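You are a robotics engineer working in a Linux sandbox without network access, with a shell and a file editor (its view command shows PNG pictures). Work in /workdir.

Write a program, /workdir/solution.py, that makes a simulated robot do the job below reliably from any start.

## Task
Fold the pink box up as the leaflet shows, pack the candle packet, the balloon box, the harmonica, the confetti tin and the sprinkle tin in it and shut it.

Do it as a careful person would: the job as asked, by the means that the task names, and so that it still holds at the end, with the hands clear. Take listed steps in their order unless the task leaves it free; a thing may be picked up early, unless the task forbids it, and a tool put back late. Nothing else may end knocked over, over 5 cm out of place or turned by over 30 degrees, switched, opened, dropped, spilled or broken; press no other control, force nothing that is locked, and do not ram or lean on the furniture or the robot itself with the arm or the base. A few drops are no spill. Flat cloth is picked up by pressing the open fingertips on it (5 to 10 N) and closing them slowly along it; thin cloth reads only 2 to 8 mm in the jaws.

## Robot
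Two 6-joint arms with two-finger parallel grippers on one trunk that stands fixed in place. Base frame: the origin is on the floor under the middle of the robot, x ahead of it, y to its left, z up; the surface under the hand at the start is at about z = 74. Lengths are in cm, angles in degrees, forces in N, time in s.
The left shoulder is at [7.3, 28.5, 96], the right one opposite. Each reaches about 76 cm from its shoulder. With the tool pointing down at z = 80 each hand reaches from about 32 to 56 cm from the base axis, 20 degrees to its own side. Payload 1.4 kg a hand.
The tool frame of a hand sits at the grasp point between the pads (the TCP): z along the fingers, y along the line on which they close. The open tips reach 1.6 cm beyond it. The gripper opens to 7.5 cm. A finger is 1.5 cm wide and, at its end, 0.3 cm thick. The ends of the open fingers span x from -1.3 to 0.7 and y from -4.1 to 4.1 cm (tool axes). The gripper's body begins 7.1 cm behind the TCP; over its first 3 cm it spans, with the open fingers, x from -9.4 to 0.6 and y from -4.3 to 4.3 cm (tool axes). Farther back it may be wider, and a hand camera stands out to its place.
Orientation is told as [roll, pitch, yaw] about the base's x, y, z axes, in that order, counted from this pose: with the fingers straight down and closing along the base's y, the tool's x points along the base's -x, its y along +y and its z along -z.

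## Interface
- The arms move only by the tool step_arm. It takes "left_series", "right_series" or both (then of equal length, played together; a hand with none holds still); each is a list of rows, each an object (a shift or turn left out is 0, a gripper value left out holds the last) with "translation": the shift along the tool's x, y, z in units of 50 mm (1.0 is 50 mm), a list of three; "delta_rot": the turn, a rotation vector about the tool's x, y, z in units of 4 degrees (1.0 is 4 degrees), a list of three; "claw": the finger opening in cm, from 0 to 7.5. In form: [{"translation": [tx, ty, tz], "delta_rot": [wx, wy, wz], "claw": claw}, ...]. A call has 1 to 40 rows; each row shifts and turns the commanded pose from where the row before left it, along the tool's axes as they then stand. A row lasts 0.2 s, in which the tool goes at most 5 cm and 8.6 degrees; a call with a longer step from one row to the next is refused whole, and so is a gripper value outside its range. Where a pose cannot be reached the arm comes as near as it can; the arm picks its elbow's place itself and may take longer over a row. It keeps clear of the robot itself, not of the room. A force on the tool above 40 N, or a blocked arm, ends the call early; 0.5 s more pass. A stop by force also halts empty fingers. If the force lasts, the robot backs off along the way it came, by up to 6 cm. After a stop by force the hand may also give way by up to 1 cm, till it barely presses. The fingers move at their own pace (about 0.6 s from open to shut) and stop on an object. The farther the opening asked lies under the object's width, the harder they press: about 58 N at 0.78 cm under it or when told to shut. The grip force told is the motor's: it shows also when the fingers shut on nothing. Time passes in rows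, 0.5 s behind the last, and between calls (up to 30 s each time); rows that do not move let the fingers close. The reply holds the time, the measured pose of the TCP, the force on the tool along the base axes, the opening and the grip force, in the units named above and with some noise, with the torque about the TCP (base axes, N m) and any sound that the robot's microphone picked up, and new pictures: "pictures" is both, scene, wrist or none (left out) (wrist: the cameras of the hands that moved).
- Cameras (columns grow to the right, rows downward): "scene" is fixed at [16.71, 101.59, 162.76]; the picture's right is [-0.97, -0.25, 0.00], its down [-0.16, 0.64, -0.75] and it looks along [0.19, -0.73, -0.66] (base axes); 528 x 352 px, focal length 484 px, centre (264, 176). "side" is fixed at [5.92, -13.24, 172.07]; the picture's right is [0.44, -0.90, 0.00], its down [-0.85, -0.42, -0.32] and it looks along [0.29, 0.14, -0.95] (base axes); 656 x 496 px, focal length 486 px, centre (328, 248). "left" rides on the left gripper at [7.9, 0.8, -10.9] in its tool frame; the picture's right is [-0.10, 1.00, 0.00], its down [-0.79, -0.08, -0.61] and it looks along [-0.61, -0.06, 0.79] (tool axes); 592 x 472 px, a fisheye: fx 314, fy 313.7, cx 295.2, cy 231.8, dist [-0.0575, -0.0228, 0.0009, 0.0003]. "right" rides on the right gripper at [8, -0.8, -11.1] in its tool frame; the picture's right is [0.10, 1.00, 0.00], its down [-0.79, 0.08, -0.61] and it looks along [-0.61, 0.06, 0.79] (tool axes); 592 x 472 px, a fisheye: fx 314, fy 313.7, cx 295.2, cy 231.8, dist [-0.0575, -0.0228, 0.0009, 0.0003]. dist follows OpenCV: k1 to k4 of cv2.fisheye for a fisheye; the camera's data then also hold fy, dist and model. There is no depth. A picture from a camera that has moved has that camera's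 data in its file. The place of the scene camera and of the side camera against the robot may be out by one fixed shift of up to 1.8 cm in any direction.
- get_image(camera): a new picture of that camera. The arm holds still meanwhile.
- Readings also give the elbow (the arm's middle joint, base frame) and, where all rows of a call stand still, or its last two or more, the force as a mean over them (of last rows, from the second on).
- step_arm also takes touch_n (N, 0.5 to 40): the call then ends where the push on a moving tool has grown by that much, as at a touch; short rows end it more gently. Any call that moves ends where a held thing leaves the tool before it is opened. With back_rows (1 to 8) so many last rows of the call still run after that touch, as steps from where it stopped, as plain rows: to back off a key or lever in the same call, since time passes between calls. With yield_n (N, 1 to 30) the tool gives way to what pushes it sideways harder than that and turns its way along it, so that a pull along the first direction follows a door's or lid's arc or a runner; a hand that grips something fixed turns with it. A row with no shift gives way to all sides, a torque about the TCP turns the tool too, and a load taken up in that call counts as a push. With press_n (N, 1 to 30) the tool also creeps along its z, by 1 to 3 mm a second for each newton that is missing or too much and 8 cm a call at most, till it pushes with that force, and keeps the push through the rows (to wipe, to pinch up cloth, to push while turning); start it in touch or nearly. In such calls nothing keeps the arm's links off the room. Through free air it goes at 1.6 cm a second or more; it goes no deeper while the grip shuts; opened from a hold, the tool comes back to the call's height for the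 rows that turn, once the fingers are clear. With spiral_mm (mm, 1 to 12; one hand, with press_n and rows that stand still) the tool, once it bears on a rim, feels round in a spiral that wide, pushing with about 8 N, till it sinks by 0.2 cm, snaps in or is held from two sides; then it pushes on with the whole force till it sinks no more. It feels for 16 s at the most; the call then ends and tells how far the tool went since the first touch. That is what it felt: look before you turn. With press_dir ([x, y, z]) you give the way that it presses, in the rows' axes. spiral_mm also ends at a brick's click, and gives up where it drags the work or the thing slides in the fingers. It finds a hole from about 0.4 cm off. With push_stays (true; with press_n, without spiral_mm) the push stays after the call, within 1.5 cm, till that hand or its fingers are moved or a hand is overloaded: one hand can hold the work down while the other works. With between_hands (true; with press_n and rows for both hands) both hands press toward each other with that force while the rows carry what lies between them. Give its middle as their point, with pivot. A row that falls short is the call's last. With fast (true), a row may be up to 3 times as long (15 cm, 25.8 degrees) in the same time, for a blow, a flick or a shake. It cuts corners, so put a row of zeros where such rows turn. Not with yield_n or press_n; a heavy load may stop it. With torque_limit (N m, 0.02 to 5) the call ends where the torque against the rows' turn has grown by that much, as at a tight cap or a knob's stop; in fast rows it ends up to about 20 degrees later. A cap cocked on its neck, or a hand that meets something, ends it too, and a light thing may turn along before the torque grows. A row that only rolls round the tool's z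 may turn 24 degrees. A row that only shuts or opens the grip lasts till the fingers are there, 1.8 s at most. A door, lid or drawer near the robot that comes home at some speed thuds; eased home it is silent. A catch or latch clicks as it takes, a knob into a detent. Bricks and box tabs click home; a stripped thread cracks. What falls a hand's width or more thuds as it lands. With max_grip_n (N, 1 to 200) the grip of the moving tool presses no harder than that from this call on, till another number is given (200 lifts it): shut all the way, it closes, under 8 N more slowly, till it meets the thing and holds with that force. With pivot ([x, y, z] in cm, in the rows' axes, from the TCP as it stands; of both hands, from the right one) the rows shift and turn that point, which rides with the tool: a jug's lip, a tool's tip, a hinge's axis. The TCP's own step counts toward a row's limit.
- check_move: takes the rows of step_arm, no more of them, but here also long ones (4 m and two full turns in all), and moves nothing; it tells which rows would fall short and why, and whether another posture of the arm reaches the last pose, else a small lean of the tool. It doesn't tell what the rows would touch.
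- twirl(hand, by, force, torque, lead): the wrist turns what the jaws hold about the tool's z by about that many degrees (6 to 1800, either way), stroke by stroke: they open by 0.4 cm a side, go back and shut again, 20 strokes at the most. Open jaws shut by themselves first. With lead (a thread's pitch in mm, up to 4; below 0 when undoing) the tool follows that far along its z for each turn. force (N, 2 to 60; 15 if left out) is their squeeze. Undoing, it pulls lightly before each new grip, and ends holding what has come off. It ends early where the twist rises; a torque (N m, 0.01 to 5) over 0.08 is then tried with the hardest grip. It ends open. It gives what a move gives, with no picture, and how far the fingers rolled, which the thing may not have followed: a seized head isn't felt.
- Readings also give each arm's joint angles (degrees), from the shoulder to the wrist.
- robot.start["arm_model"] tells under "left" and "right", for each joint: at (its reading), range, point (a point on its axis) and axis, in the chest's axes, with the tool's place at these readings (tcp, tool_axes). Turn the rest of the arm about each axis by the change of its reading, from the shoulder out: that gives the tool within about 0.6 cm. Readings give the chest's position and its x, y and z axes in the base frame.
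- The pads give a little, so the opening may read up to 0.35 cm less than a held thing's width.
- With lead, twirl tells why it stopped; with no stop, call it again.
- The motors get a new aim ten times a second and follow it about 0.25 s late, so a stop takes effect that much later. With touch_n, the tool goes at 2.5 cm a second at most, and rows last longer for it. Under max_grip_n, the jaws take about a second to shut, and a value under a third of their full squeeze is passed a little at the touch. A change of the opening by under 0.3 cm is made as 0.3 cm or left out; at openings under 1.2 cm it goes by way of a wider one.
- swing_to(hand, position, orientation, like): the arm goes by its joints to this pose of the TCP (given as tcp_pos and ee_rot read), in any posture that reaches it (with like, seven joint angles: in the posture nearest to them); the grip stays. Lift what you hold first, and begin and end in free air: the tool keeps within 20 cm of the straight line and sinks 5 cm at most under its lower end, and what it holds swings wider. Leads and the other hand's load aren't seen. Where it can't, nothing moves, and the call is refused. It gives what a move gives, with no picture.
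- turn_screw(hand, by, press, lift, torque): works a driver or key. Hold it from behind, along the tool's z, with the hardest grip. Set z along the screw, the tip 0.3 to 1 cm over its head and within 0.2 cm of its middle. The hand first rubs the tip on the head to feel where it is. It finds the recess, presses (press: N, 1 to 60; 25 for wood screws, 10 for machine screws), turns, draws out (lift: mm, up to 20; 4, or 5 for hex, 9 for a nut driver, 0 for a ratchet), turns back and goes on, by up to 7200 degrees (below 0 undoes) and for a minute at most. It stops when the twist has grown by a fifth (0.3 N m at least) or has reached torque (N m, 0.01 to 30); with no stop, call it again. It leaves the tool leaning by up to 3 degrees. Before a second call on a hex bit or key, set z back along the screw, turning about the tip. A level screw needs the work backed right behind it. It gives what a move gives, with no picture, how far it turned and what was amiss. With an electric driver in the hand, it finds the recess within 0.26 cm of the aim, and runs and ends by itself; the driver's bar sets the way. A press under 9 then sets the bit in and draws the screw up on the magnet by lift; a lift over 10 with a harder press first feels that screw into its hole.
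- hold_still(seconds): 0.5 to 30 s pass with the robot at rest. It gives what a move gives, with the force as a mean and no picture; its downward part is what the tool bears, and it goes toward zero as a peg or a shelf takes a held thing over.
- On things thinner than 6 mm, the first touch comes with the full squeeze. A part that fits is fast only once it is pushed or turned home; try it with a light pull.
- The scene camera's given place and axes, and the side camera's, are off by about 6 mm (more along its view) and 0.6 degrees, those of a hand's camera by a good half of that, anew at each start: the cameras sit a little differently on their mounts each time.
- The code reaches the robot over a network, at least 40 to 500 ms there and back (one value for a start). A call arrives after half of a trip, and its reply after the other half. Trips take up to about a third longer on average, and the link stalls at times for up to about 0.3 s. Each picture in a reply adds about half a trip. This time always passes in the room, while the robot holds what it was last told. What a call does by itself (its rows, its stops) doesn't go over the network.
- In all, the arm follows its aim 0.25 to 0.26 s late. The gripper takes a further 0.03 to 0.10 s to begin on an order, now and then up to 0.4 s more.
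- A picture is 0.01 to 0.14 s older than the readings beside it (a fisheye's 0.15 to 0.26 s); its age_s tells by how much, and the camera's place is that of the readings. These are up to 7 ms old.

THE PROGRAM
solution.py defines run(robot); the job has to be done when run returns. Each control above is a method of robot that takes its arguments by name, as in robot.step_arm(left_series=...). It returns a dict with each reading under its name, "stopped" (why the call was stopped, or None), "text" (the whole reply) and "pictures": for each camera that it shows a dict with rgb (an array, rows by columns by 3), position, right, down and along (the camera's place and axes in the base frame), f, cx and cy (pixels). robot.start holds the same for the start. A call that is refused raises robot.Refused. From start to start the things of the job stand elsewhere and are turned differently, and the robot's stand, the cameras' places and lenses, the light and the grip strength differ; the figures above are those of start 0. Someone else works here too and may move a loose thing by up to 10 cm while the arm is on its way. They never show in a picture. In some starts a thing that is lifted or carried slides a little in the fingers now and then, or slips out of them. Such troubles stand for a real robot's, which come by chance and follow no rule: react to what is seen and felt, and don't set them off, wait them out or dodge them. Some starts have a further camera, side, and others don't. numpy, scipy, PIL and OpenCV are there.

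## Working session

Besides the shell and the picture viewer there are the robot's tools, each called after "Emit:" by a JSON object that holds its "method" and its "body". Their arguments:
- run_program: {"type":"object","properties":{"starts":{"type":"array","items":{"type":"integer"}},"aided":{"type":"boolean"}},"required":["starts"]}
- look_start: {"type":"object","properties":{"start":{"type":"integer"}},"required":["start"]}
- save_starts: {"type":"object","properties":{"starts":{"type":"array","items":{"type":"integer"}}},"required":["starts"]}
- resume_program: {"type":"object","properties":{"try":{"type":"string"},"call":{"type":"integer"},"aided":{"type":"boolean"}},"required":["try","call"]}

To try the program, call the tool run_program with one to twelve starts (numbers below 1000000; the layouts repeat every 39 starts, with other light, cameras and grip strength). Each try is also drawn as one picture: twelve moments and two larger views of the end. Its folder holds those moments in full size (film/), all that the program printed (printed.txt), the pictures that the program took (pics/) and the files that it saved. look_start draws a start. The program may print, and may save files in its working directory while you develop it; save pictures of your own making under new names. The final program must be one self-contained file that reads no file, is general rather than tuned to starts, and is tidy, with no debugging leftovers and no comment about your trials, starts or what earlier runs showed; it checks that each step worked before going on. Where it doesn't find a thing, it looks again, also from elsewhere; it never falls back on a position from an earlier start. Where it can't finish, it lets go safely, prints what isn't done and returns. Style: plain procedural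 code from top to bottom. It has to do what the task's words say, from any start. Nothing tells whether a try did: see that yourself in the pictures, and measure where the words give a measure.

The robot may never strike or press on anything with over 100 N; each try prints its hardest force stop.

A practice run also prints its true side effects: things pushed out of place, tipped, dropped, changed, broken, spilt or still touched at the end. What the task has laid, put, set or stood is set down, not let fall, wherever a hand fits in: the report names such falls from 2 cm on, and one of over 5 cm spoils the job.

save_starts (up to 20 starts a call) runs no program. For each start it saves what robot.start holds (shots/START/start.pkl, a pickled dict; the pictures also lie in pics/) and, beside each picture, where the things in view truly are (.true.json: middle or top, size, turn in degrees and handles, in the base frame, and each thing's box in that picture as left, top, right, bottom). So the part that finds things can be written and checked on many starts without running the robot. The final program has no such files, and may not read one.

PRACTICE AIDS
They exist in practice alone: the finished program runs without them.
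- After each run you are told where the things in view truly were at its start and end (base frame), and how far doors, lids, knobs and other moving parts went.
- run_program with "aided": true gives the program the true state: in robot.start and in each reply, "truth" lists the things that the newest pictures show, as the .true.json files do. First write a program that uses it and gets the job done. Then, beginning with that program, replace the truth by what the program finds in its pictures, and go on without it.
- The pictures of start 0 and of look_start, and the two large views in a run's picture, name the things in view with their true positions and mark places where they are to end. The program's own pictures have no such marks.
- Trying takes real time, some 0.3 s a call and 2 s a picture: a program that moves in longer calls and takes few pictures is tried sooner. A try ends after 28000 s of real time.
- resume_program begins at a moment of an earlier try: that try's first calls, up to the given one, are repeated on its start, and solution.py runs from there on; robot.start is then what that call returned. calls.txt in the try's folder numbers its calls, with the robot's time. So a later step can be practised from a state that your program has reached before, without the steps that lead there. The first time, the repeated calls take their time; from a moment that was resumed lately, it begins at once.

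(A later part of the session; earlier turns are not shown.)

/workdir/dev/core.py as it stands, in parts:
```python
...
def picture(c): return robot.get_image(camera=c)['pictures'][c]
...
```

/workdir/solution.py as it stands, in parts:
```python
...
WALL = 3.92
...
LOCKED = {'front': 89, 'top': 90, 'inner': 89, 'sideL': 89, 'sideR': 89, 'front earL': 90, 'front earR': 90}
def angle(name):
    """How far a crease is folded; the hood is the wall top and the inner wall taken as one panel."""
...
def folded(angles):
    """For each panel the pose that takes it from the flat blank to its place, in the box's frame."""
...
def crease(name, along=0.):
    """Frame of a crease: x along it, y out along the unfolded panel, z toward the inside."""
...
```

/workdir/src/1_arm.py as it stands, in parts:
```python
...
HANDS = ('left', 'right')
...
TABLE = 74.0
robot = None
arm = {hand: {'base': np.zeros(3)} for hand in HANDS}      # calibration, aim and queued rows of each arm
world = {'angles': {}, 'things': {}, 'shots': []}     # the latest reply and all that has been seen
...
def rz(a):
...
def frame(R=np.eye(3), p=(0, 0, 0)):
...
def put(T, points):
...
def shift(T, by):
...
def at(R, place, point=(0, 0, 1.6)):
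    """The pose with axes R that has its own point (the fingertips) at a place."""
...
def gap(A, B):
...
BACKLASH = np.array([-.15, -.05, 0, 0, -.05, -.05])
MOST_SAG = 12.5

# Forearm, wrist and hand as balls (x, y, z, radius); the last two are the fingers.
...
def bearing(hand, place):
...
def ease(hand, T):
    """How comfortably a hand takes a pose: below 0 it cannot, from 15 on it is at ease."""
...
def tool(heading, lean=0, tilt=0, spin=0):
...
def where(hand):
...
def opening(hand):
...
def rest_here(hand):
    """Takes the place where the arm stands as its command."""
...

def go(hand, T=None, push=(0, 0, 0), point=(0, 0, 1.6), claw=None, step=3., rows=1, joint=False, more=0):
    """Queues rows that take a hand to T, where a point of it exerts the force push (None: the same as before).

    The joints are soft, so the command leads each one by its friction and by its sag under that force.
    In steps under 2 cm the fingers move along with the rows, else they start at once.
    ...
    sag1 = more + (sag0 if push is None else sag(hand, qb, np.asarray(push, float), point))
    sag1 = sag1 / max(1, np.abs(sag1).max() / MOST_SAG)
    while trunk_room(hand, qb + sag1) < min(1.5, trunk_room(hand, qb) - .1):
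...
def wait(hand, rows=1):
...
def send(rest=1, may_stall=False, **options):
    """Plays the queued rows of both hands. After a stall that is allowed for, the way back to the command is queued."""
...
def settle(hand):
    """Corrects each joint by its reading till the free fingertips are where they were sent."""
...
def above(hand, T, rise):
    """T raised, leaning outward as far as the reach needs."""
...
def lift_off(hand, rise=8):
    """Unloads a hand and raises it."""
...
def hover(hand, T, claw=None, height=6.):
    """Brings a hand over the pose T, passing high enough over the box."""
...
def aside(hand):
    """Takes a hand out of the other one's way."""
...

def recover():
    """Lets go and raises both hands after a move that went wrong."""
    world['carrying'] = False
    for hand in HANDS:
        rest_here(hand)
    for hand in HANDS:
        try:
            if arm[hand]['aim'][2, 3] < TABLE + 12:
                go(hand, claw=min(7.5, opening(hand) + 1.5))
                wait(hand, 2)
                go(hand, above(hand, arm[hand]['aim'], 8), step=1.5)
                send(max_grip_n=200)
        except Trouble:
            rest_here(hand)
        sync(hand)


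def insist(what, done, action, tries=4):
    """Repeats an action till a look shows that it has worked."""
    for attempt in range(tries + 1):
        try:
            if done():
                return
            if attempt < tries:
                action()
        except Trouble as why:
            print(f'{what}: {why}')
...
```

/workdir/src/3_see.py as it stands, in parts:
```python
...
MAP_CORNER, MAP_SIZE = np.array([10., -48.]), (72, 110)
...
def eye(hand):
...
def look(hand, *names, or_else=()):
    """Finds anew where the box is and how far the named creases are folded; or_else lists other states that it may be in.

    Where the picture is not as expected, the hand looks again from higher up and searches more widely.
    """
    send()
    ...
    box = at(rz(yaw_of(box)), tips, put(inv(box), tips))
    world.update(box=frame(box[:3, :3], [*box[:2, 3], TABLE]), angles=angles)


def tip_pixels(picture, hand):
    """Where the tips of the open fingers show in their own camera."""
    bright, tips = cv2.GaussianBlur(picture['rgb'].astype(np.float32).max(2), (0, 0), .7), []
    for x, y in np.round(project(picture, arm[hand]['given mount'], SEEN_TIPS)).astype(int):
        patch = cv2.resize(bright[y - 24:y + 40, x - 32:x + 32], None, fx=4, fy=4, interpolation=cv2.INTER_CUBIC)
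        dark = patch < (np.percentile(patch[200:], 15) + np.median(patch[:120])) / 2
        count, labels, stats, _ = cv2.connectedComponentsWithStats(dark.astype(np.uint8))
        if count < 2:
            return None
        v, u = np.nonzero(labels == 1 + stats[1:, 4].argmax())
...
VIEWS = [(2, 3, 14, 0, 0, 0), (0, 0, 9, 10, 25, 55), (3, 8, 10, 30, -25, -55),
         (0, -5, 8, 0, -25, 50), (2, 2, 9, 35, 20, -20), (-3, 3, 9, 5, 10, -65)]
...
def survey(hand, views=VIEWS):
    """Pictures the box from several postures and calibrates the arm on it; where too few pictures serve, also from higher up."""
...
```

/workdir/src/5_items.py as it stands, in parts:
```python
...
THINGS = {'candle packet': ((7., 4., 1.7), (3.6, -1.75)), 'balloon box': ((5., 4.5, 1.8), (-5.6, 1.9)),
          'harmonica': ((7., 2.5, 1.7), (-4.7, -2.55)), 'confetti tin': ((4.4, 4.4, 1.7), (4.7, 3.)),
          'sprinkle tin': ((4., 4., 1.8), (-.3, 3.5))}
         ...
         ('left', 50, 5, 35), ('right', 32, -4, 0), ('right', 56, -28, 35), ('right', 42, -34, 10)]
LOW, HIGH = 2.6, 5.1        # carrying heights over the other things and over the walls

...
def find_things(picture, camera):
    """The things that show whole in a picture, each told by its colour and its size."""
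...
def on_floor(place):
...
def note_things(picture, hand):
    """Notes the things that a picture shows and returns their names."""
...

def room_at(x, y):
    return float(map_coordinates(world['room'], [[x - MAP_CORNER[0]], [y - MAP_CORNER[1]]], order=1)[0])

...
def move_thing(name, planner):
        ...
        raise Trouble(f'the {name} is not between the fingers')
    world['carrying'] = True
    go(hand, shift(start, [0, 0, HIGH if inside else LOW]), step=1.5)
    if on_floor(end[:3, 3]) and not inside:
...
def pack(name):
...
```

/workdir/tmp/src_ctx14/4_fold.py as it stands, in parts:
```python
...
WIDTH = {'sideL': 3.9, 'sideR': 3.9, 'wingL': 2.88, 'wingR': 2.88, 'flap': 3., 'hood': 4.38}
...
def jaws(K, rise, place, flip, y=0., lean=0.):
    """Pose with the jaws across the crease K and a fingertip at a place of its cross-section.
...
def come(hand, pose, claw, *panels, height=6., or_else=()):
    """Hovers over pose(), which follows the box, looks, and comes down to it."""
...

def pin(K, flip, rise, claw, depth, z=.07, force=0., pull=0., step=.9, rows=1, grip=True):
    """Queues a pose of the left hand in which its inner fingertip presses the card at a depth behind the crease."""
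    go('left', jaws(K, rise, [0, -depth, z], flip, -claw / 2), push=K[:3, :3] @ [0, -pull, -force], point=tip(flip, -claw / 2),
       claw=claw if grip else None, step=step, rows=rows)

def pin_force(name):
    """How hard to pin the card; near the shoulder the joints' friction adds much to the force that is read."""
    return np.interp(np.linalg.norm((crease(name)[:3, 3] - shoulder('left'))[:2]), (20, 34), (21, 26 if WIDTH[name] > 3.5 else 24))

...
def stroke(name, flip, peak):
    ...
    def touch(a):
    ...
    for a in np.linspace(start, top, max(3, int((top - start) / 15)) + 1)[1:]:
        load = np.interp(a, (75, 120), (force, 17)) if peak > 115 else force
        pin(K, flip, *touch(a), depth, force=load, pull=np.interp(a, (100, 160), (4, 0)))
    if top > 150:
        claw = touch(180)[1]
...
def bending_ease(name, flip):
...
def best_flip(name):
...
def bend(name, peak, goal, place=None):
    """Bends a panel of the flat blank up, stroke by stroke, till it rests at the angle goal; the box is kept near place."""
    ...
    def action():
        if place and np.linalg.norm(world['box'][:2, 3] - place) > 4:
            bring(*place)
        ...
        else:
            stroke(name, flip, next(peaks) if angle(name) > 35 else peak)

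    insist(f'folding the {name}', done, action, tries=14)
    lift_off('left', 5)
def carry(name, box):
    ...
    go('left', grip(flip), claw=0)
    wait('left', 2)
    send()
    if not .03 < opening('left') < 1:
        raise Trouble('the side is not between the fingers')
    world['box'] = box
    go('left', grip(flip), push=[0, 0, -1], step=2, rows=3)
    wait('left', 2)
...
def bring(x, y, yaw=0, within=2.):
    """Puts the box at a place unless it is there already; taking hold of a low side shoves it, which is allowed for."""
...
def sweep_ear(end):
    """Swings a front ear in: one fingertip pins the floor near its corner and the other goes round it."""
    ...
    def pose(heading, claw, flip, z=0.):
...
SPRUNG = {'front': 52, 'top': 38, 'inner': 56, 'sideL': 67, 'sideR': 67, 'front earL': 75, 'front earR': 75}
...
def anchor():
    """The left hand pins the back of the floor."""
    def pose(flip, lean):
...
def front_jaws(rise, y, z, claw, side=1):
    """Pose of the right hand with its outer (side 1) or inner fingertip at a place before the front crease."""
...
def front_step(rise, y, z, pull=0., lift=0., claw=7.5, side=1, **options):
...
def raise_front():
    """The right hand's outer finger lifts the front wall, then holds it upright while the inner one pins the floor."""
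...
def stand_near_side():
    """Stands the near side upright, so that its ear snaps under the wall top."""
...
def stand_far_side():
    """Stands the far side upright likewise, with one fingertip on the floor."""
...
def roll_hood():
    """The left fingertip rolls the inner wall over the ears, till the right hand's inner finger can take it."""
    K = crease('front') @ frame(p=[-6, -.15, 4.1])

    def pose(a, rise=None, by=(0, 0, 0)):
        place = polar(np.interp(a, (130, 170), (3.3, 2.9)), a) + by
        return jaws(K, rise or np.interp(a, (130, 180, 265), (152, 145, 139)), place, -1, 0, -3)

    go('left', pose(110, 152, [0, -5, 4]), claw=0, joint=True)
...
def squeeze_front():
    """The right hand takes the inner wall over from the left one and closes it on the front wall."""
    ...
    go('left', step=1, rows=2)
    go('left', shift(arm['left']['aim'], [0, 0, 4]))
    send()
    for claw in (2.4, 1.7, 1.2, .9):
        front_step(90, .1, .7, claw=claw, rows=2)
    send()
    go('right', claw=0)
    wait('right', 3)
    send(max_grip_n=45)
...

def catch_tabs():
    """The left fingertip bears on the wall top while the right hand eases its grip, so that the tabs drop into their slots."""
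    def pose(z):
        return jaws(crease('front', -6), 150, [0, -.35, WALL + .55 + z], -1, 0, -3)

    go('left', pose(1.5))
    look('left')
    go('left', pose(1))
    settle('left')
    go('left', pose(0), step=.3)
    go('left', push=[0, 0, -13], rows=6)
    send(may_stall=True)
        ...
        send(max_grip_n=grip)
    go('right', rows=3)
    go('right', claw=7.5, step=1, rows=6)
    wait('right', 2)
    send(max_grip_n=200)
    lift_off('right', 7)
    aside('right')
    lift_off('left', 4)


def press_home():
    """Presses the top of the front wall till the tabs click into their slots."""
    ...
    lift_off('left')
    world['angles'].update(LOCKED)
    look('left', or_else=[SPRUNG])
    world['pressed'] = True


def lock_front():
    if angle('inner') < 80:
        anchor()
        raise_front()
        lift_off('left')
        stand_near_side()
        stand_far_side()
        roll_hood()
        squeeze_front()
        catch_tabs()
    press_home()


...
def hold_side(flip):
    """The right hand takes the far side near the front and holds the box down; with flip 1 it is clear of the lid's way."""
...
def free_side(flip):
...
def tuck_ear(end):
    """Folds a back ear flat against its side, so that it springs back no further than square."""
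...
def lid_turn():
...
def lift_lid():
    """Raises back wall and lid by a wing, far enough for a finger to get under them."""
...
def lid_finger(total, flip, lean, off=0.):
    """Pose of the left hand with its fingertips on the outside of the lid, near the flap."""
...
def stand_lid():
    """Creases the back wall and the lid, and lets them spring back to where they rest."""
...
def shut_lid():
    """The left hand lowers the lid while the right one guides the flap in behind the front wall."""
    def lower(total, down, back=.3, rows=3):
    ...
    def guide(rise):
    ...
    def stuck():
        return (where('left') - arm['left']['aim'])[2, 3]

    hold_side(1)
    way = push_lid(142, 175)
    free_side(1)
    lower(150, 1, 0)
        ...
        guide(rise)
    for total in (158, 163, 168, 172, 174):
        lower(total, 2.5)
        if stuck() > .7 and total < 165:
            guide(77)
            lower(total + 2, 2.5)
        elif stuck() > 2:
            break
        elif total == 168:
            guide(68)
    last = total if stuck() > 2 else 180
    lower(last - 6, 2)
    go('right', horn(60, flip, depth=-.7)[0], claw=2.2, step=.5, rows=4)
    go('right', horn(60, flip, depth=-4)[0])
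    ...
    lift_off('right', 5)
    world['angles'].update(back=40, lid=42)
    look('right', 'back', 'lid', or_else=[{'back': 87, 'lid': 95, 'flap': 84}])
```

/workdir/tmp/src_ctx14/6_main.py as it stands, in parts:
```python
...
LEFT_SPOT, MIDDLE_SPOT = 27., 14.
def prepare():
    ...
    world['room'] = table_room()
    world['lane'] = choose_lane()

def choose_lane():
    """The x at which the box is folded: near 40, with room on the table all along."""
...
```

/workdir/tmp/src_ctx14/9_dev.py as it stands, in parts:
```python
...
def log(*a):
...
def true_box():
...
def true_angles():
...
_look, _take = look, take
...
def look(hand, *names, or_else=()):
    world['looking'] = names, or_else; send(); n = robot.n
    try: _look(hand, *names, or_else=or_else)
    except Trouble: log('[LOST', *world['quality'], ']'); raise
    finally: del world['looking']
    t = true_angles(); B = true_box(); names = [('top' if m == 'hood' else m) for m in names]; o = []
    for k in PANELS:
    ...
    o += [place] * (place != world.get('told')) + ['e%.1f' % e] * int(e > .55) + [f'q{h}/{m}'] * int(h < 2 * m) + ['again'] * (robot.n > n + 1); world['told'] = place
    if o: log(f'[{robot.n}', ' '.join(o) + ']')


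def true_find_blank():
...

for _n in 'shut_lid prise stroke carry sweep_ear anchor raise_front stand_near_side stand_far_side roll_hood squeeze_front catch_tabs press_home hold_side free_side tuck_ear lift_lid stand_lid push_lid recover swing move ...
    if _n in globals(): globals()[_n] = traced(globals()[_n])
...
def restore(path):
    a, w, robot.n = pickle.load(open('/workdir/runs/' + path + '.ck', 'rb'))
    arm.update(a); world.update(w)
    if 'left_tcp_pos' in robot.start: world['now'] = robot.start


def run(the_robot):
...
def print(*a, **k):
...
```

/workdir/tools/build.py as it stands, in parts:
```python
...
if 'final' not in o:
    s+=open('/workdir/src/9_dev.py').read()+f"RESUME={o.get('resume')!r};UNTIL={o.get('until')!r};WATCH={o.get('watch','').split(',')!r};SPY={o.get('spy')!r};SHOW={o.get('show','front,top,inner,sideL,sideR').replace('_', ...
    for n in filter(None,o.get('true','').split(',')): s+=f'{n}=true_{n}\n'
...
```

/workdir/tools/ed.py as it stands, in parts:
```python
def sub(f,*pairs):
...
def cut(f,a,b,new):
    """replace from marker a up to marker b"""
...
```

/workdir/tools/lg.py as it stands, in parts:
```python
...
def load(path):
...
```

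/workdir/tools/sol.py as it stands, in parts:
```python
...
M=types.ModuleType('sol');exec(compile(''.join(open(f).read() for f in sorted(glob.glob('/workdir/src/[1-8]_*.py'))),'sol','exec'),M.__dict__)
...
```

```bash
cd /workdir && python - <<'E'
import sys;sys.path.insert(0,'tools')
from ed import *
# ---- arm
sub('1_arm.py',
"joint=False, more=0):","joint=False, more=0, most_sag=12.5):",
"np.abs(sag1).max() / MOST_SAG)","np.abs(sag1).max() / most_sag)",
"MOST_SAG = 12.5\n","")
cut('1_arm.py','def recover(','def insist(','''def recover():
    """After a move that went wrong: sets down what is carried, lets go and takes both hands away."""
    def set_down(hand):
        if hand == carrying and opening(hand) > 1.5:
            go(hand, shift(where(hand), [0, 0, TABLE + .8 - put(where(hand), [0, 0, 1.6])[2]]), step=.8)
            send(touch_n=12)

    def let_go(hand):
        if arm[hand]['aim'][2, 3] < TABLE + 12:
            go(hand, claw=min(7.5, opening(hand) + 1.5))
            wait(hand, 2)
            go(hand, above(hand, arm[hand]['aim'], 8), step=1.5)
            send(max_grip_n=200)

    carrying = world.pop('carrying', None)
    for hand in HANDS:
        rest_here(hand)
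    for move, hand in product((set_down, let_go, sync, aside), HANDS):
        try:
            move(hand)
        except Trouble:
            for each in HANDS:
                rest_here(each)


''')
# ---- see
sub('3_see.py',
"""    Where the picture is not as expected, the hand looks again from higher up and searches more widely.
""","""    Where the picture is not as expected, the hand looks again from higher up and searches more widely. Returns the picture.
""",
"""TABLE]), angles=angles)
""","""TABLE]), angles=angles)
    return picture


def review(hand, *names, or_else=()):
    \"\"\"Looks at the whole box from above.\"\"\"
    place = put(world['box'], [0, -2, 17])
    poses = [at(tool(bearing(hand, place), lean), place) for lean in range(0, 60, 4)]
    hover(hand, next((T for T in poses if ease(hand, T) > 6), poses[-1]), 7.5, height=0)
    wait(hand)
    return look(hand, *names, or_else=or_else)
""")
# ---- fold
sub('4_fold.py',
"step=.9, rows=1, grip=True):","step=.9, rows=1, grip=True, **options):",
"claw=claw if grip else None, step=step, rows=rows)","claw=claw if grip else None, step=step, rows=rows, **options)",
"(20, 34), (21, 26 if WIDTH[name] > 3.5 else 24))","(20, 34), (21, 26))",
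"""        load = np.interp(a, (75, 120), (force, 17)) if peak > 115 else force
        pin(K, flip, *touch(a), depth, force=load, pull=np.interp(a, (100, 160), (4, 0)))
""","""        load = np.interp(a, (90, 135), (force, 17)) if peak > 115 else force
        pin(K, flip, *touch(a), depth, force=load, pull=np.interp(a, (100, 160), (5 if 'wing' in name else 4, 0)),
            most_sag=15.5 if 'wing' in name else 12.5)
""",
"place) > 4:","place) > 3:",
"next(peaks) if angle(name) > 35 else peak)","next(peaks) if angle(name) > 33 else min(peak, 114))",
"done, action, tries=14)","done, action, tries=24)",
"""        return jaws(K, rise or np.interp(a, (130, 180, 265), (152, 145, 139)), place, -1, 0, -3)
""","""        return jaws(K, rise or np.interp(a, (130, 180, 265), (152, 148, 144)), place, -1, 0, -3) @ frame(rz(12))
""",
"frame(p=[-6, -.15, 4.1])","frame(p=[-5.8, -.15, 4.1])",
"""    go('left', shift(arm['left']['aim'], [0, 0, 4]))
    send()
    for claw in (2.4""","""    go('left', shift(arm['left']['aim'], [0, 0, 4]))
    send()
    pinch_front()


def pinch_front():
    for claw in (2.4""",
"""def catch_tabs():
""","""def regrip_front():
    \"\"\"Takes hold of a front wall that stands doubled, with its tabs beside their slots.\"\"\"
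    aside('left')
    come('right', lambda: front_jaws(90, 1., .9, 3.6), 3.6)
    front_step(90, .1, .7, claw=3.2, rows=3)
    pinch_front()
    hover('left', ridge_finger(1.5), 0, height=4)


def ridge_finger(z):
    return jaws(crease('front', -6), 150, [0, -.35, WALL + .55 + z], -1, 0, -3)


def catch_tabs():
""",
"""    def pose(z):
        return jaws(crease('front', -6), 150, [0, -.35, WALL + .55 + z], -1, 0, -3)

    go('left', pose(1.5))
    look('left')
    go('left', pose(1))
    settle('left')
    go('left', pose(0), step=.3)
""","""    go('left', ridge_finger(1.5))
    look('left')
    go('left', ridge_finger(1))
    settle('left')
    go('left', ridge_finger(0), step=.3)
""",
"""    go('right', rows=3)
    go('right', claw=7.5, step=1, rows=6)
""","""    go('right', rows=3)
    go('right', claw=1.7, step=1, rows=3)
    go('right', claw=7.5, step=1, rows=5)
""",
"""    lift_off('right', 7)
    aside('right')
    lift_off('left', 4)
""","""    lift_off('right', 7)
    send()
    go('left', step=1, rows=2)
    aside('right')
    lift_off('left', 4)
""",
"""    world['angles'].update(LOCKED)
    look('left', or_else=[SPRUNG])
    world['pressed'] = True


def lock_front():
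    if angle('inner') < 80:
        anchor()
        raise_front()
        lift_off('left')
        stand_near_side()
        stand_far_side()
        roll_hood()
        squeeze_front()
        catch_tabs()
    press_home()
""","""    if 'click' in world['heard']:
        world['angles'].update(LOCKED)
    look('left', or_else=[SPRUNG])
    world['locked'] = 'click' in world['heard'] and angle('inner') > 80


def lock_front():
    \"\"\"Rolls the front wall over the ears and locks it, going on from wherever an earlier attempt has left it.\"\"\"
    if angle('front') > 20:
        review('left', or_else=[SPRUNG])
    if angle('inner') < 80:
        world['heard'] = ''
        anchor()
        raise_front()
        lift_off('left')
        stand_near_side()
        stand_far_side()
        roll_hood()
        squeeze_front()
        catch_tabs()
    elif 'click' not in world['heard']:
        regrip_front()
        catch_tabs()
    press_home()
""",
"""    wait('left', 2)
    look('left', name)


def lid_pose""","""    wait('left', 2)
    world['angles'][name] = 90
    look('left', name)


def lid_pose""",
"""    for total in (158, 163, 168, 172, 174):
        lower(total, 2.5)
        if stuck() > .7 and total < 165:
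            guide(77)
            lower(total + 2, 2.5)
        elif stuck() > 2:
            break
        elif total == 168:
            guide(68)
    last = total if stuck() > 2 else 180
    lower(last - 6, 2)
""","""    for total in (158, 163, 168, 172, 174, 176, 178, 180):
        lower(total, 2.5)
        if stuck() > (.7 if total < 165 else 2):
            guide(77)
            lower(total + 2, 2.5)
        elif total == 168:
            guide(68)
        if reached() > 170.5 or stuck() > 2.6:
            break
    last = 180 if reached() > 168 else int(reached()) + 6
    lower(max(last - 6, reached() + 1), 2)
""",
"""        return (where('left') - arm['left']['aim'])[2, 3]
""","""        return (where('left') - arm['left']['aim'])[2, 3]

    def reached():
        return 170 + (lid_finger(170, *way) - where('left'))[2, 3] / .163
""",
"""    world['angles'].update(back=40, lid=42)
    look('right', 'back', 'lid', or_else=[{'back': 87, 'lid': 95, 'flap': 84}])
""","""    world['angles'].update(back=50, lid=45)
    aside('left')


def lid_is_shut():
    \"\"\"Whether the box has the outline of a shut one, and none of the coloured things shows.\"\"\"
    states = [{'back': back, 'lid': lid, 'flap': flap} for back, lid, flap in ((87, 95, 84), (85, 78, 60), (83, 55, 55), (60, 50, 55), (45, 25, 55))]
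    showing = set(find_things(review('right', or_else=states), eye('right'))) - {'harmonica'}
    if lid_turn() < 173 or showing:
        world['angles']['lid'] = min(angle('lid'), 80)
        look('right', 'back', 'lid')
        return False
    return True
""")
# ---- items
sub('5_items.py',"LOW, HIGH = 2.6, 5.1 ","LOW, HIGH = 2.6, 4.95",
"    world['carrying'] = True\n","    world['carrying'] = hand\n",
"    world['carrying'] = False\n","    del world['carrying']\n",
"""def room_at(x, y):
""","""def table_edges():
    \"\"\"Where the table begins, and where the leaflet stands on it, all along the stretch on which the box is folded.\"\"\"
    top = cv2.morphologyEx((world['table'] > .5).astype(np.uint8), cv2.MORPH_OPEN, np.ones((3, 3), np.uint8))
    cv2.fillPoly(top, [cv2.convexHull(max(cv2.findContours(top, cv2.RETR_EXTERNAL, cv2.CHAIN_APPROX_NONE)[0], key=len))], 1)
    stretch = np.arange(8, 38) - int(MAP_CORNER[1])
    return (MAP_CORNER[0] + top[:, stretch].argmax(0).max() - .5,
            min(next(x for x in range(44, 90) if room_at(x, y) == 0) for y in range(0, 44, 2)) - .5)


def room_at(x, y):
""")
cut('6_main.py',"    world['lane'] = choose_lane()","STEPS =",'''    world['near'], world['far'] = table_edges()


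def spot(wish, inward=8., outward=12.):
    """The x nearest to a wish at which the box's middle keeps so far from the table's edge and from the leaflet."""
    return float(max(min(wish, world['far'] - outward), world['near'] + inward))


def raise_sides():
    first = max(('sideL', 'sideR'), key=lambda name: bending_ease(name, best_flip(name)) + 2 * (name == 'sideL'))
    if bending_ease(first, best_flip(first)) < 16:
        bend(first, 110, 29)
        bring(spot(np.clip(world['box'][0, 3], 40, 44), 11, 15), LEFT_SPOT, within=3)
    bend(first, 110, 53)
    if first == 'sideL':
        bend('sideR', 110, 53, (spot(39, 8, 15), LEFT_SPOT))
    else:
        bend('sideL', 110, 53, (spot(42, 11.5), LEFT_SPOT - 3))


def fold_front_ears():
    for end in 'LR':
        bring(spot(40, 10.5), LEFT_SPOT)
        insist('folding a front ear', lambda: angle('front ear' + end) > 55, lambda: sweep_ear(end))


def crease_hood():
    bend('hood', 114, 45, (spot(40), LEFT_SPOT))


def close_front():
    bring(spot(40, 6.5), MIDDLE_SPOT)
    world['places'].append(world['box'])
    survey('left', VIEWS[1:4])
    survey('right')
    insist('locking the front wall', lambda: world.get('locked'), lock_front)


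def crease_lid():
    bend('flap', 104, 53, (spot(40, 7, 13), MIDDLE_SPOT))
    bend('wingR', 160, 87, (spot(39.5, 8, 14), MIDDLE_SPOT))
    bend('wingL', 160, 87, (spot(42, 11.5, 11.5), MIDDLE_SPOT))


def raise_back():
    def ears_in():
        return min(angle('back earL'), angle('back earR')) > 85

    def action():
        if ears_in():
            review('left', 'back')
        bring(spot(40), min(12, 52 - spot(40)), within=1.6)
        aside('left')
        hold_side(-1)
        for end in 'RRRLLL':
            if angle('back ear' + end) <= 85:
                tuck_ear(end)
        if ears_in() and lid_turn() < 25:
            lift_lid()
        if ears_in():
            stand_lid()
        free_side(-1)

    insist('raising the back wall', lambda: angle('back') > 33, action)


def place_box():
    aside('right')
    bring(spot(40), 2.5, 10)
    aside('left')


def pack_all():
    def all_inside():
        note_things(review('right'), 'right')
        return all(on_floor(T[:3, 3]) for T in world['things'].values())

    def action():
        for name in THINGS:
            pack(name)

    insist('packing the things', all_inside, action)


def shut():
    def action():
        if gap(world['box'], frame(rz(10), [spot(40), 2.5, TABLE]))[0] > 3.5:
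            place_box()
        shut_lid()

    insist('shutting the lid', lid_is_shut, action, tries=5)
    for hand in HANDS:
        aside(hand)


''')
sub('9_dev.py',"    arm.update(a); world.update(w)\n","""    arm.update(a); world.update(w)
    for h in HANDS: arm[h].setdefault('base', np.zeros(3))
    if 'table' in world and 'near' not in world: world['near'], world['far'] = table_edges()
""",
"try: _look(hand","try: picture = _look(hand",
"""    if o: log(f'[{robot.n}', ' '.join(o) + ']')
""","""    if o: log(f'[{robot.n}', ' '.join(o) + ']')
    return picture
""","stand_far_side roll_hood","stand_far_side regrip_front lid_is_shut roll_hood",
"    t = true_angles(); B = true_box(); names","    world.setdefault('gauge', np.eye(4)); t = true_angles(); B = true_box(); names")
E
python - <<'E'
import sys,glob,pickle;sys.path.insert(0,'/workdir/tools')
from sol import *
for d in sorted(glob.glob('/workdir/runs/118_*/prepare.ck')):
    a,w,n=pickle.load(open(d,'rb'));M.world.update(w);print(d.split('/')[-2][9:],M.table_edges(),end='; ')
E
sed -i "s/lane=M.choose_lane();o=.*/W['near'],W['far']=M.table_edges();lane=M.spot(40);o=[f\"{W['near']} {W['far']}\"]/" tmp/plan.py; python -m pyflakes src/*.py 2>/dev/null | head -1; python tools/build.py final; python -m pyflakes solution.py; python -c "import ast;ast.parse(open('/workdir/solution.py').read())"
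```

```text
0 (21.5, 63.5); 1 (23.5, 73.5); 10 (22.5, 69.5); 13 (20.5, 61.5); 15 (18.5, 55.5); 2 (32.5, 78.5); 23 (18.5, 53.5); 30 (21.5, 52.5); 31 (29.5, 75.5); 33 (33.5, 68.5); 8 (33.5, 77.5); 
python3.13: No module named pyflakes
```

```bash
cd /workdir && wc -l src/* && ls
```

```text
  506 src/1_arm.py
  119 src/2_model.py
  393 src/3_see.py
  656 src/4_fold.py
  260 src/5_items.py
  122 src/6_main.py
  169 src/9_dev.py
 2225 total
dev
pics
runs
shots
solution.py
src
start0
tmp
tools
```

```bash
cd /workdir && cat src/6_main.py && cat src/9_dev.py && cat tools/tr.sh && cat tools/build.py
```

```text
# ---------------------------------------------------------------- the job

LEFT_SPOT, MIDDLE_SPOT = 27., 14.


def prepare():
    begin()
    find_blank()
    aside('right')
    survey('left')
    survey('right')
    scan_table(THINGS, 5)
    world['room'] = table_room()
    world['near'], world['far'] = table_edges()


def spot(wish, inward=8., outward=12.):
    """The x nearest to a wish at which the box's middle keeps so far from the table's edge and from the leaflet."""
    return float(max(min(wish, world['far'] - outward), world['near'] + inward))


def raise_sides():
    first = max(('sideL', 'sideR'), key=lambda name: bending_ease(name, best_flip(name)) + 2 * (name == 'sideL'))
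    if bending_ease(first, best_flip(first)) < 16:
        bend(first, 110, 29)
        bring(spot(np.clip(world['box'][0, 3], 40, 44), 11, 15), LEFT_SPOT, within=3)
    bend(first, 110, 53)
    if first == 'sideL':
        bend('sideR', 110, 53, (spot(39, 8, 15), LEFT_SPOT))
    else:
        bend('sideL', 110, 53, (spot(42, 11.5), LEFT_SPOT - 3))


def fold_front_ears():
    for end in 'LR':
        bring(spot(40, 10.5), LEFT_SPOT)
        insist('folding a front ear', lambda: angle('front ear' + end) > 55, lambda: sweep_ear(end))


def crease_hood():
    bend('hood', 114, 45, (spot(40), LEFT_SPOT))


def close_front():
    bring(spot(40, 6.5), MIDDLE_SPOT)
    world['places'].append(world['box'])
    survey('left', VIEWS[1:4])
    survey('right')
    insist('locking the front wall', lambda: world.get('locked'), lock_front)


def crease_lid():
    bend('flap', 104, 53, (spot(40, 7, 13), MIDDLE_SPOT))
    bend('wingR', 160, 87, (spot(39.5, 8, 14), MIDDLE_SPOT))
    bend('wingL', 160, 87, (spot(42, 11.5, 11.5), MIDDLE_SPOT))


def raise_back():
    def ears_in():
        return min(angle('back earL'), angle('back earR')) > 85

    def action():
        if ears_in():
            review('left', 'back')
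        bring(spot(40), min(12, 52 - spot(40)), within=1.6)
        aside('left')
        hold_side(-1)
        for end in 'RRRLLL':
            if angle('back ear' + end) <= 85:
                tuck_ear(end)
        if ears_in() and lid_turn() < 25:
            lift_lid()
        if ears_in():
            stand_lid()
        free_side(-1)

    insist('raising the back wall', lambda: angle('back') > 33, action)


def place_box():
    aside('right')
    bring(spot(40), 2.5, 10)
    aside('left')


def pack_all():
    def all_inside():
        note_things(review('right'), 'right')
        return all(on_floor(T[:3, 3]) for T in world['things'].values())

    def action():
        for name in THINGS:
            pack(name)

    insist('packing the things', all_inside, action)


def shut():
    def action():
        if gap(world['box'], frame(rz(10), [spot(40), 2.5, TABLE]))[0] > 3.5:
            place_box()
        shut_lid()

    insist('shutting the lid', lid_is_shut, action, tries=5)
    for hand in HANDS:
        aside(hand)


STEPS = [prepare, clear_way, raise_sides, fold_front_ears, crease_hood, close_front, crease_lid, raise_back, place_box, pack_all, shut]


def run(the_robot):
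    global robot
    robot = the_robot
    try:
        for step in STEPS:
            step()
    except (Trouble, Unfinished) as why:
        recover()
        print(f'Not done: {why}')


# ================================================================ DEV ONLY
import pickle, os, time, traceback
np.set_printoptions(precision=1, suppress=True, linewidth=200, legacy='1.25')
NAME = {'sideL': 'left side', 'sideR': 'right side', 'front earL': 'left front ear', 'front earR': 'right front ear', 'back earL': 'left back ear',
        'back earR': 'right back ear', 'front': 'front wall', 'top': 'wall top', 'inner': 'inner wall', 'back': 'back wall', 'lid': 'lid',
        'flap': 'lid flap', 'wingL': 'left lid wing', 'wingR': 'right lid wing'}
SHORT = {n: n.replace('front ear', 'fe').replace('back ear', 'be').replace('side', 's').replace('wing', 'w').replace('front', 'fr').replace('inner', 'in') for n in NAME}


class Rec:
    def __init__(s, r):
        s.angles = {}; s.r, s.start, s.Refused, s.n, s.f, s.truth = r, r.start, r.Refused, 0, open('log.pkl', 'wb'), r.start.get('truth')

    def note(s, *what):
        pickle.dump(what, s.f); s.f.flush()

    def __getattr__(s, name):
        def call(**k):
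            rep = getattr(s.r, name)(**k); s.n += 1
            s.truth = rep.get('truth') or s.truth
            s.angles.update(true_angles())
            s.note('call', s.n, name, k, {a: b for a, b in rep.items() if a != 'pictures'})
            if rep.get('heard'): log(f"<{rep['heard']}>")
            if rep.get('stopped'): log(f"<STOP {s.n} {rep['stopped'][:70]}>")
            return rep
        return call


def log(*a):
    print(*a, end=' ', file=LOG, flush=True)


def truth():
    return {t['name'].replace('pink box ', ''): t for t in robot.truth or []}


def true_box():
    b = truth().get('pink box')
    return b and frame(rz(b['yaw']), [*b['centre'][:2], TABLE])


def true_angles():
    t = truth()
    return {n: t[m]['now'] for n, m in NAME.items() if m in t}


def snap(kind, hand, names, picture, **more):
    robot.note(kind, robot.n, hand, names, dict(eye=eye(hand), tool=where(hand), box=world['box'].copy(), angles=dict(world['angles']), claw=opening(hand),
               other=where(other(hand)), other_claw=opening(other(hand)), gauge=world.get('gauge'), truth=robot.truth, lens=arm[hand]['lens'], step=world.get('step'), **more))


def true_look(hand, *names, **k):
    send()
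    picture = take(hand); snap('look', hand, names, picture)
    if true_box() is not None:
        world['box'] = world['gauge'] @ true_box()
    world['angles'].update(robot.angles)
    names = [k for m in names for k in (('top',) if m == 'hood' else (m,))]; b = truth().get('pink box')
    log(f"[{robot.n}", *[f"{SHORT[k]}={true_angles()[k]:.0f}" if k in true_angles() else SHORT[k] + '?' for k in names],
        '?' if not b else '@%.0f,%.0f/%.0f' % (*b['centre'][:2], b['yaw']) + (f" tilt{b['tilt']}" if b['tilt'] > 1 else '') + ']')


_look, _take = look, take
def take(hand):
    picture = _take(hand)
    if 'looking' in world: snap('look', hand, world['looking'][0], picture, real=1, or_else=world['looking'][1])
    return picture


def look(hand, *names, or_else=()):
    world['looking'] = names, or_else; send(); n = robot.n
    try: picture = _look(hand, *names, or_else=or_else)
    except Trouble: log('[LOST', *world['quality'], ']'); raise
    finally: del world['looking']
    world.setdefault('gauge', np.eye(4)); t = true_angles(); B = true_box(); names = [('top' if m == 'hood' else m) for m in names]; o = []
    for k in PANELS:
        off = k in t and abs(t[k] - angle(k)) > (3 if k in names else 9)
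        if k in names or off: o.append(f'{SHORT[k]}={angle(k):.0f}' + (f'({t[k]:.0f})' if off else ''))
    e = 0 if B is None else np.linalg.norm((world['gauge'] @ B - world['box'])[:2, 3]); h, m = world['quality']
    place = '@%.0f,%.0f/%.0f' % (*world['box'][:2, 3], yaw_of(world['box']))
    o += [place] * (place != world.get('told')) + ['e%.1f' % e] * int(e > .55) + [f'q{h}/{m}'] * int(h < 2 * m) + ['again'] * (robot.n > n + 1); world['told'] = place
    if o: log(f'[{robot.n}', ' '.join(o) + ']')
    return picture


def true_find_blank():
    world['box'] = true_box(); world['places'] = [world['box']]
    x = world['box'][0, 3]; world['lane'] = float(max(min(x + 3, 40), 37, x - 10.5))


_calibrate = calibrate
def calibrate():
    _calibrate()
    if true_box() is not None: world['gauge'] = world['box'] @ inv(true_box())
    log('c')


_note_things = note_things
def note_things(picture, hand):
    snap('things', hand, (), picture) if 'box' in world else None
    before = dict(world['things']); r = _note_things(picture, hand); t = truth()
    if world['step'] != 'prepare':
        log('(' + ' '.join(f"{n[:3]}" + ('' if n not in t else '%.1f' % np.linalg.norm(world['things'][n][:2, 3] - put(world.get('gauge', np.eye(4)), t[n]['centre'])[:2])) for n in r) + ')')
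    return r


WATCHING = []
def traced(fn):
    def wrap(*a, **k):
        log(fn.__name__ + ('' if not a or not isinstance(a[0], str) else '(' + a[0] + ')'))
        on = fn.__name__ in WATCH
        if not DRY and not any(arm[h]['rows'] for h in HANDS) and fn.__name__ not in ('swing', 'recover'): save(f'{robot.n}_{fn.__name__}')
        if on: WATCHING.append(fn.__name__)
        try: r = fn(*a, **k)
        finally:
            if on: WATCHING.pop()
        if isinstance(r, float): log(f'>{r:.0f}')
        return r
    wrap.__name__ = fn.__name__
    return wrap


_send = send
def send(*a, **k):
    hands = [h for h in HANDS if arm[h]['rows']]
    if not (WATCHING and hands) or DRY: return _send(*a, **k)
    _send(*a, **k); h = hands[0]; robot.get_image(camera=SPY or h); t = true_angles(); b = truth().get('pink box'); n = world['now']
    B = world['gauge'] @ true_box() if b else world['box']
    log(f"\n  <{robot.n}", *[f"{SHORT[k]}={t[k]:.0f}" for k in SHOW if k in t], '' if not b else '@%.1f,%.1f/%.0f t%d' % (*b['centre'][:2], b['yaw'], b['tilt']),
        h[0], put(inv(B) @ where(h), [0, 0, 1.6]), 'F', -np.round(B[:3, :3].T @ n[h + '_contact_force']), 'w%.1f>' % n[h + '_grip_width'])


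for _n in 'shut_lid prise stroke carry sweep_ear anchor raise_front stand_near_side stand_far_side regrip_front lid_is_shut roll_hood squeeze_front catch_tabs press_home hold_side free_side tuck_ear lift_lid stand_lid push_lid recover swing move_thing scan_table hook_front'.split():
    if _n in globals(): globals()[_n] = traced(globals()[_n])


def save(name):
    pickle.dump((arm, {**world, 'now': {k: v for k, v in world['now'].items() if k != 'pictures'}}, robot.n), open(name + '.ck', 'wb'))


def restore(path):
    a, w, robot.n = pickle.load(open('/workdir/runs/' + path + '.ck', 'rb'))
    arm.update(a); world.update(w)
    for h in HANDS: arm[h].setdefault('base', np.zeros(3))
    if 'table' in world and 'near' not in world: world['near'], world['far'] = table_edges()
    if 'left_tcp_pos' in robot.start: world['now'] = robot.start


def run(the_robot):
    global robot, LOG
    LOG = open('trace.txt', 'w'); robot = Rec(the_robot); steps = STEPS
    names = [s.__name__ for s in STEPS]
    if RESUME:
        restore(RESUME); tag = RESUME.split('/')[1]
        steps = STEPS[names.index(tag) + 1:] if tag in names else ([first] if 'first' in globals() else []) + STEPS[names.index(world['step']) + ('first' in globals()):]
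    try:
        for step in steps:
            world['step'] = step.__name__; log(f'\n{step.__name__.upper()} {robot.n}:'); step(); send(); save(step.__name__)
            if step.__name__ == UNTIL: break
        print('end', robot.n, {SHORT[k]: round(v) for k, v in world['angles'].items()})
    except (Trouble, Unfinished) as why:
        log('\nFAILED', why, [f.name for f in traceback.extract_tb(why.__traceback__)][1:]); print('FAILED in', world['step'], robot.n, str(why)[:100])
        if not DRY: recover()
DRY = False
_print = print
def print(*a, **k):
    (_print if 'file' in k or a[0] == 'end' or a[0] == 'FAILED in' else lambda *a: log('{', str(a[0])[:90], '}'))(*a, **k)
#!/bin/bash
# tr.sh RUN [pattern]: traces of all starts of a run
for d in /workdir/runs/$1_*; do echo "== ${d##*/}"; grep -E "${2:-.}" $d/trace.txt | sed -E 's/( recover)+/ recover/g; s/ c( c)+/ c+/g' | cut -c1-${3:-1500}; done
"""build.py [final] [resume=RUN/STEP] [until=STEP] [true=look,find_blank] [extra=file]"""
import sys,glob
o=dict(a.split('=') if '=' in a else (a,1) for a in sys.argv[1:])
s=''.join(open(f).read() for f in sorted(glob.glob('/workdir/src/[1-8]_*.py')))
if 'final' not in o:
    s+=open('/workdir/src/9_dev.py').read()+f"RESUME={o.get('resume')!r};UNTIL={o.get('until')!r};WATCH={o.get('watch','').split(',')!r};SPY={o.get('spy')!r};SHOW={o.get('show','front,top,inner,sideL,sideR').replace('_',' ').split(',')!r}\n"
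    for n in filter(None,o.get('true','').split(',')): s+=f'{n}=true_{n}\n'
    if 'extra' in o: s+=open(o['extra']).read()
open('/workdir/solution.py','w').write(s)
```

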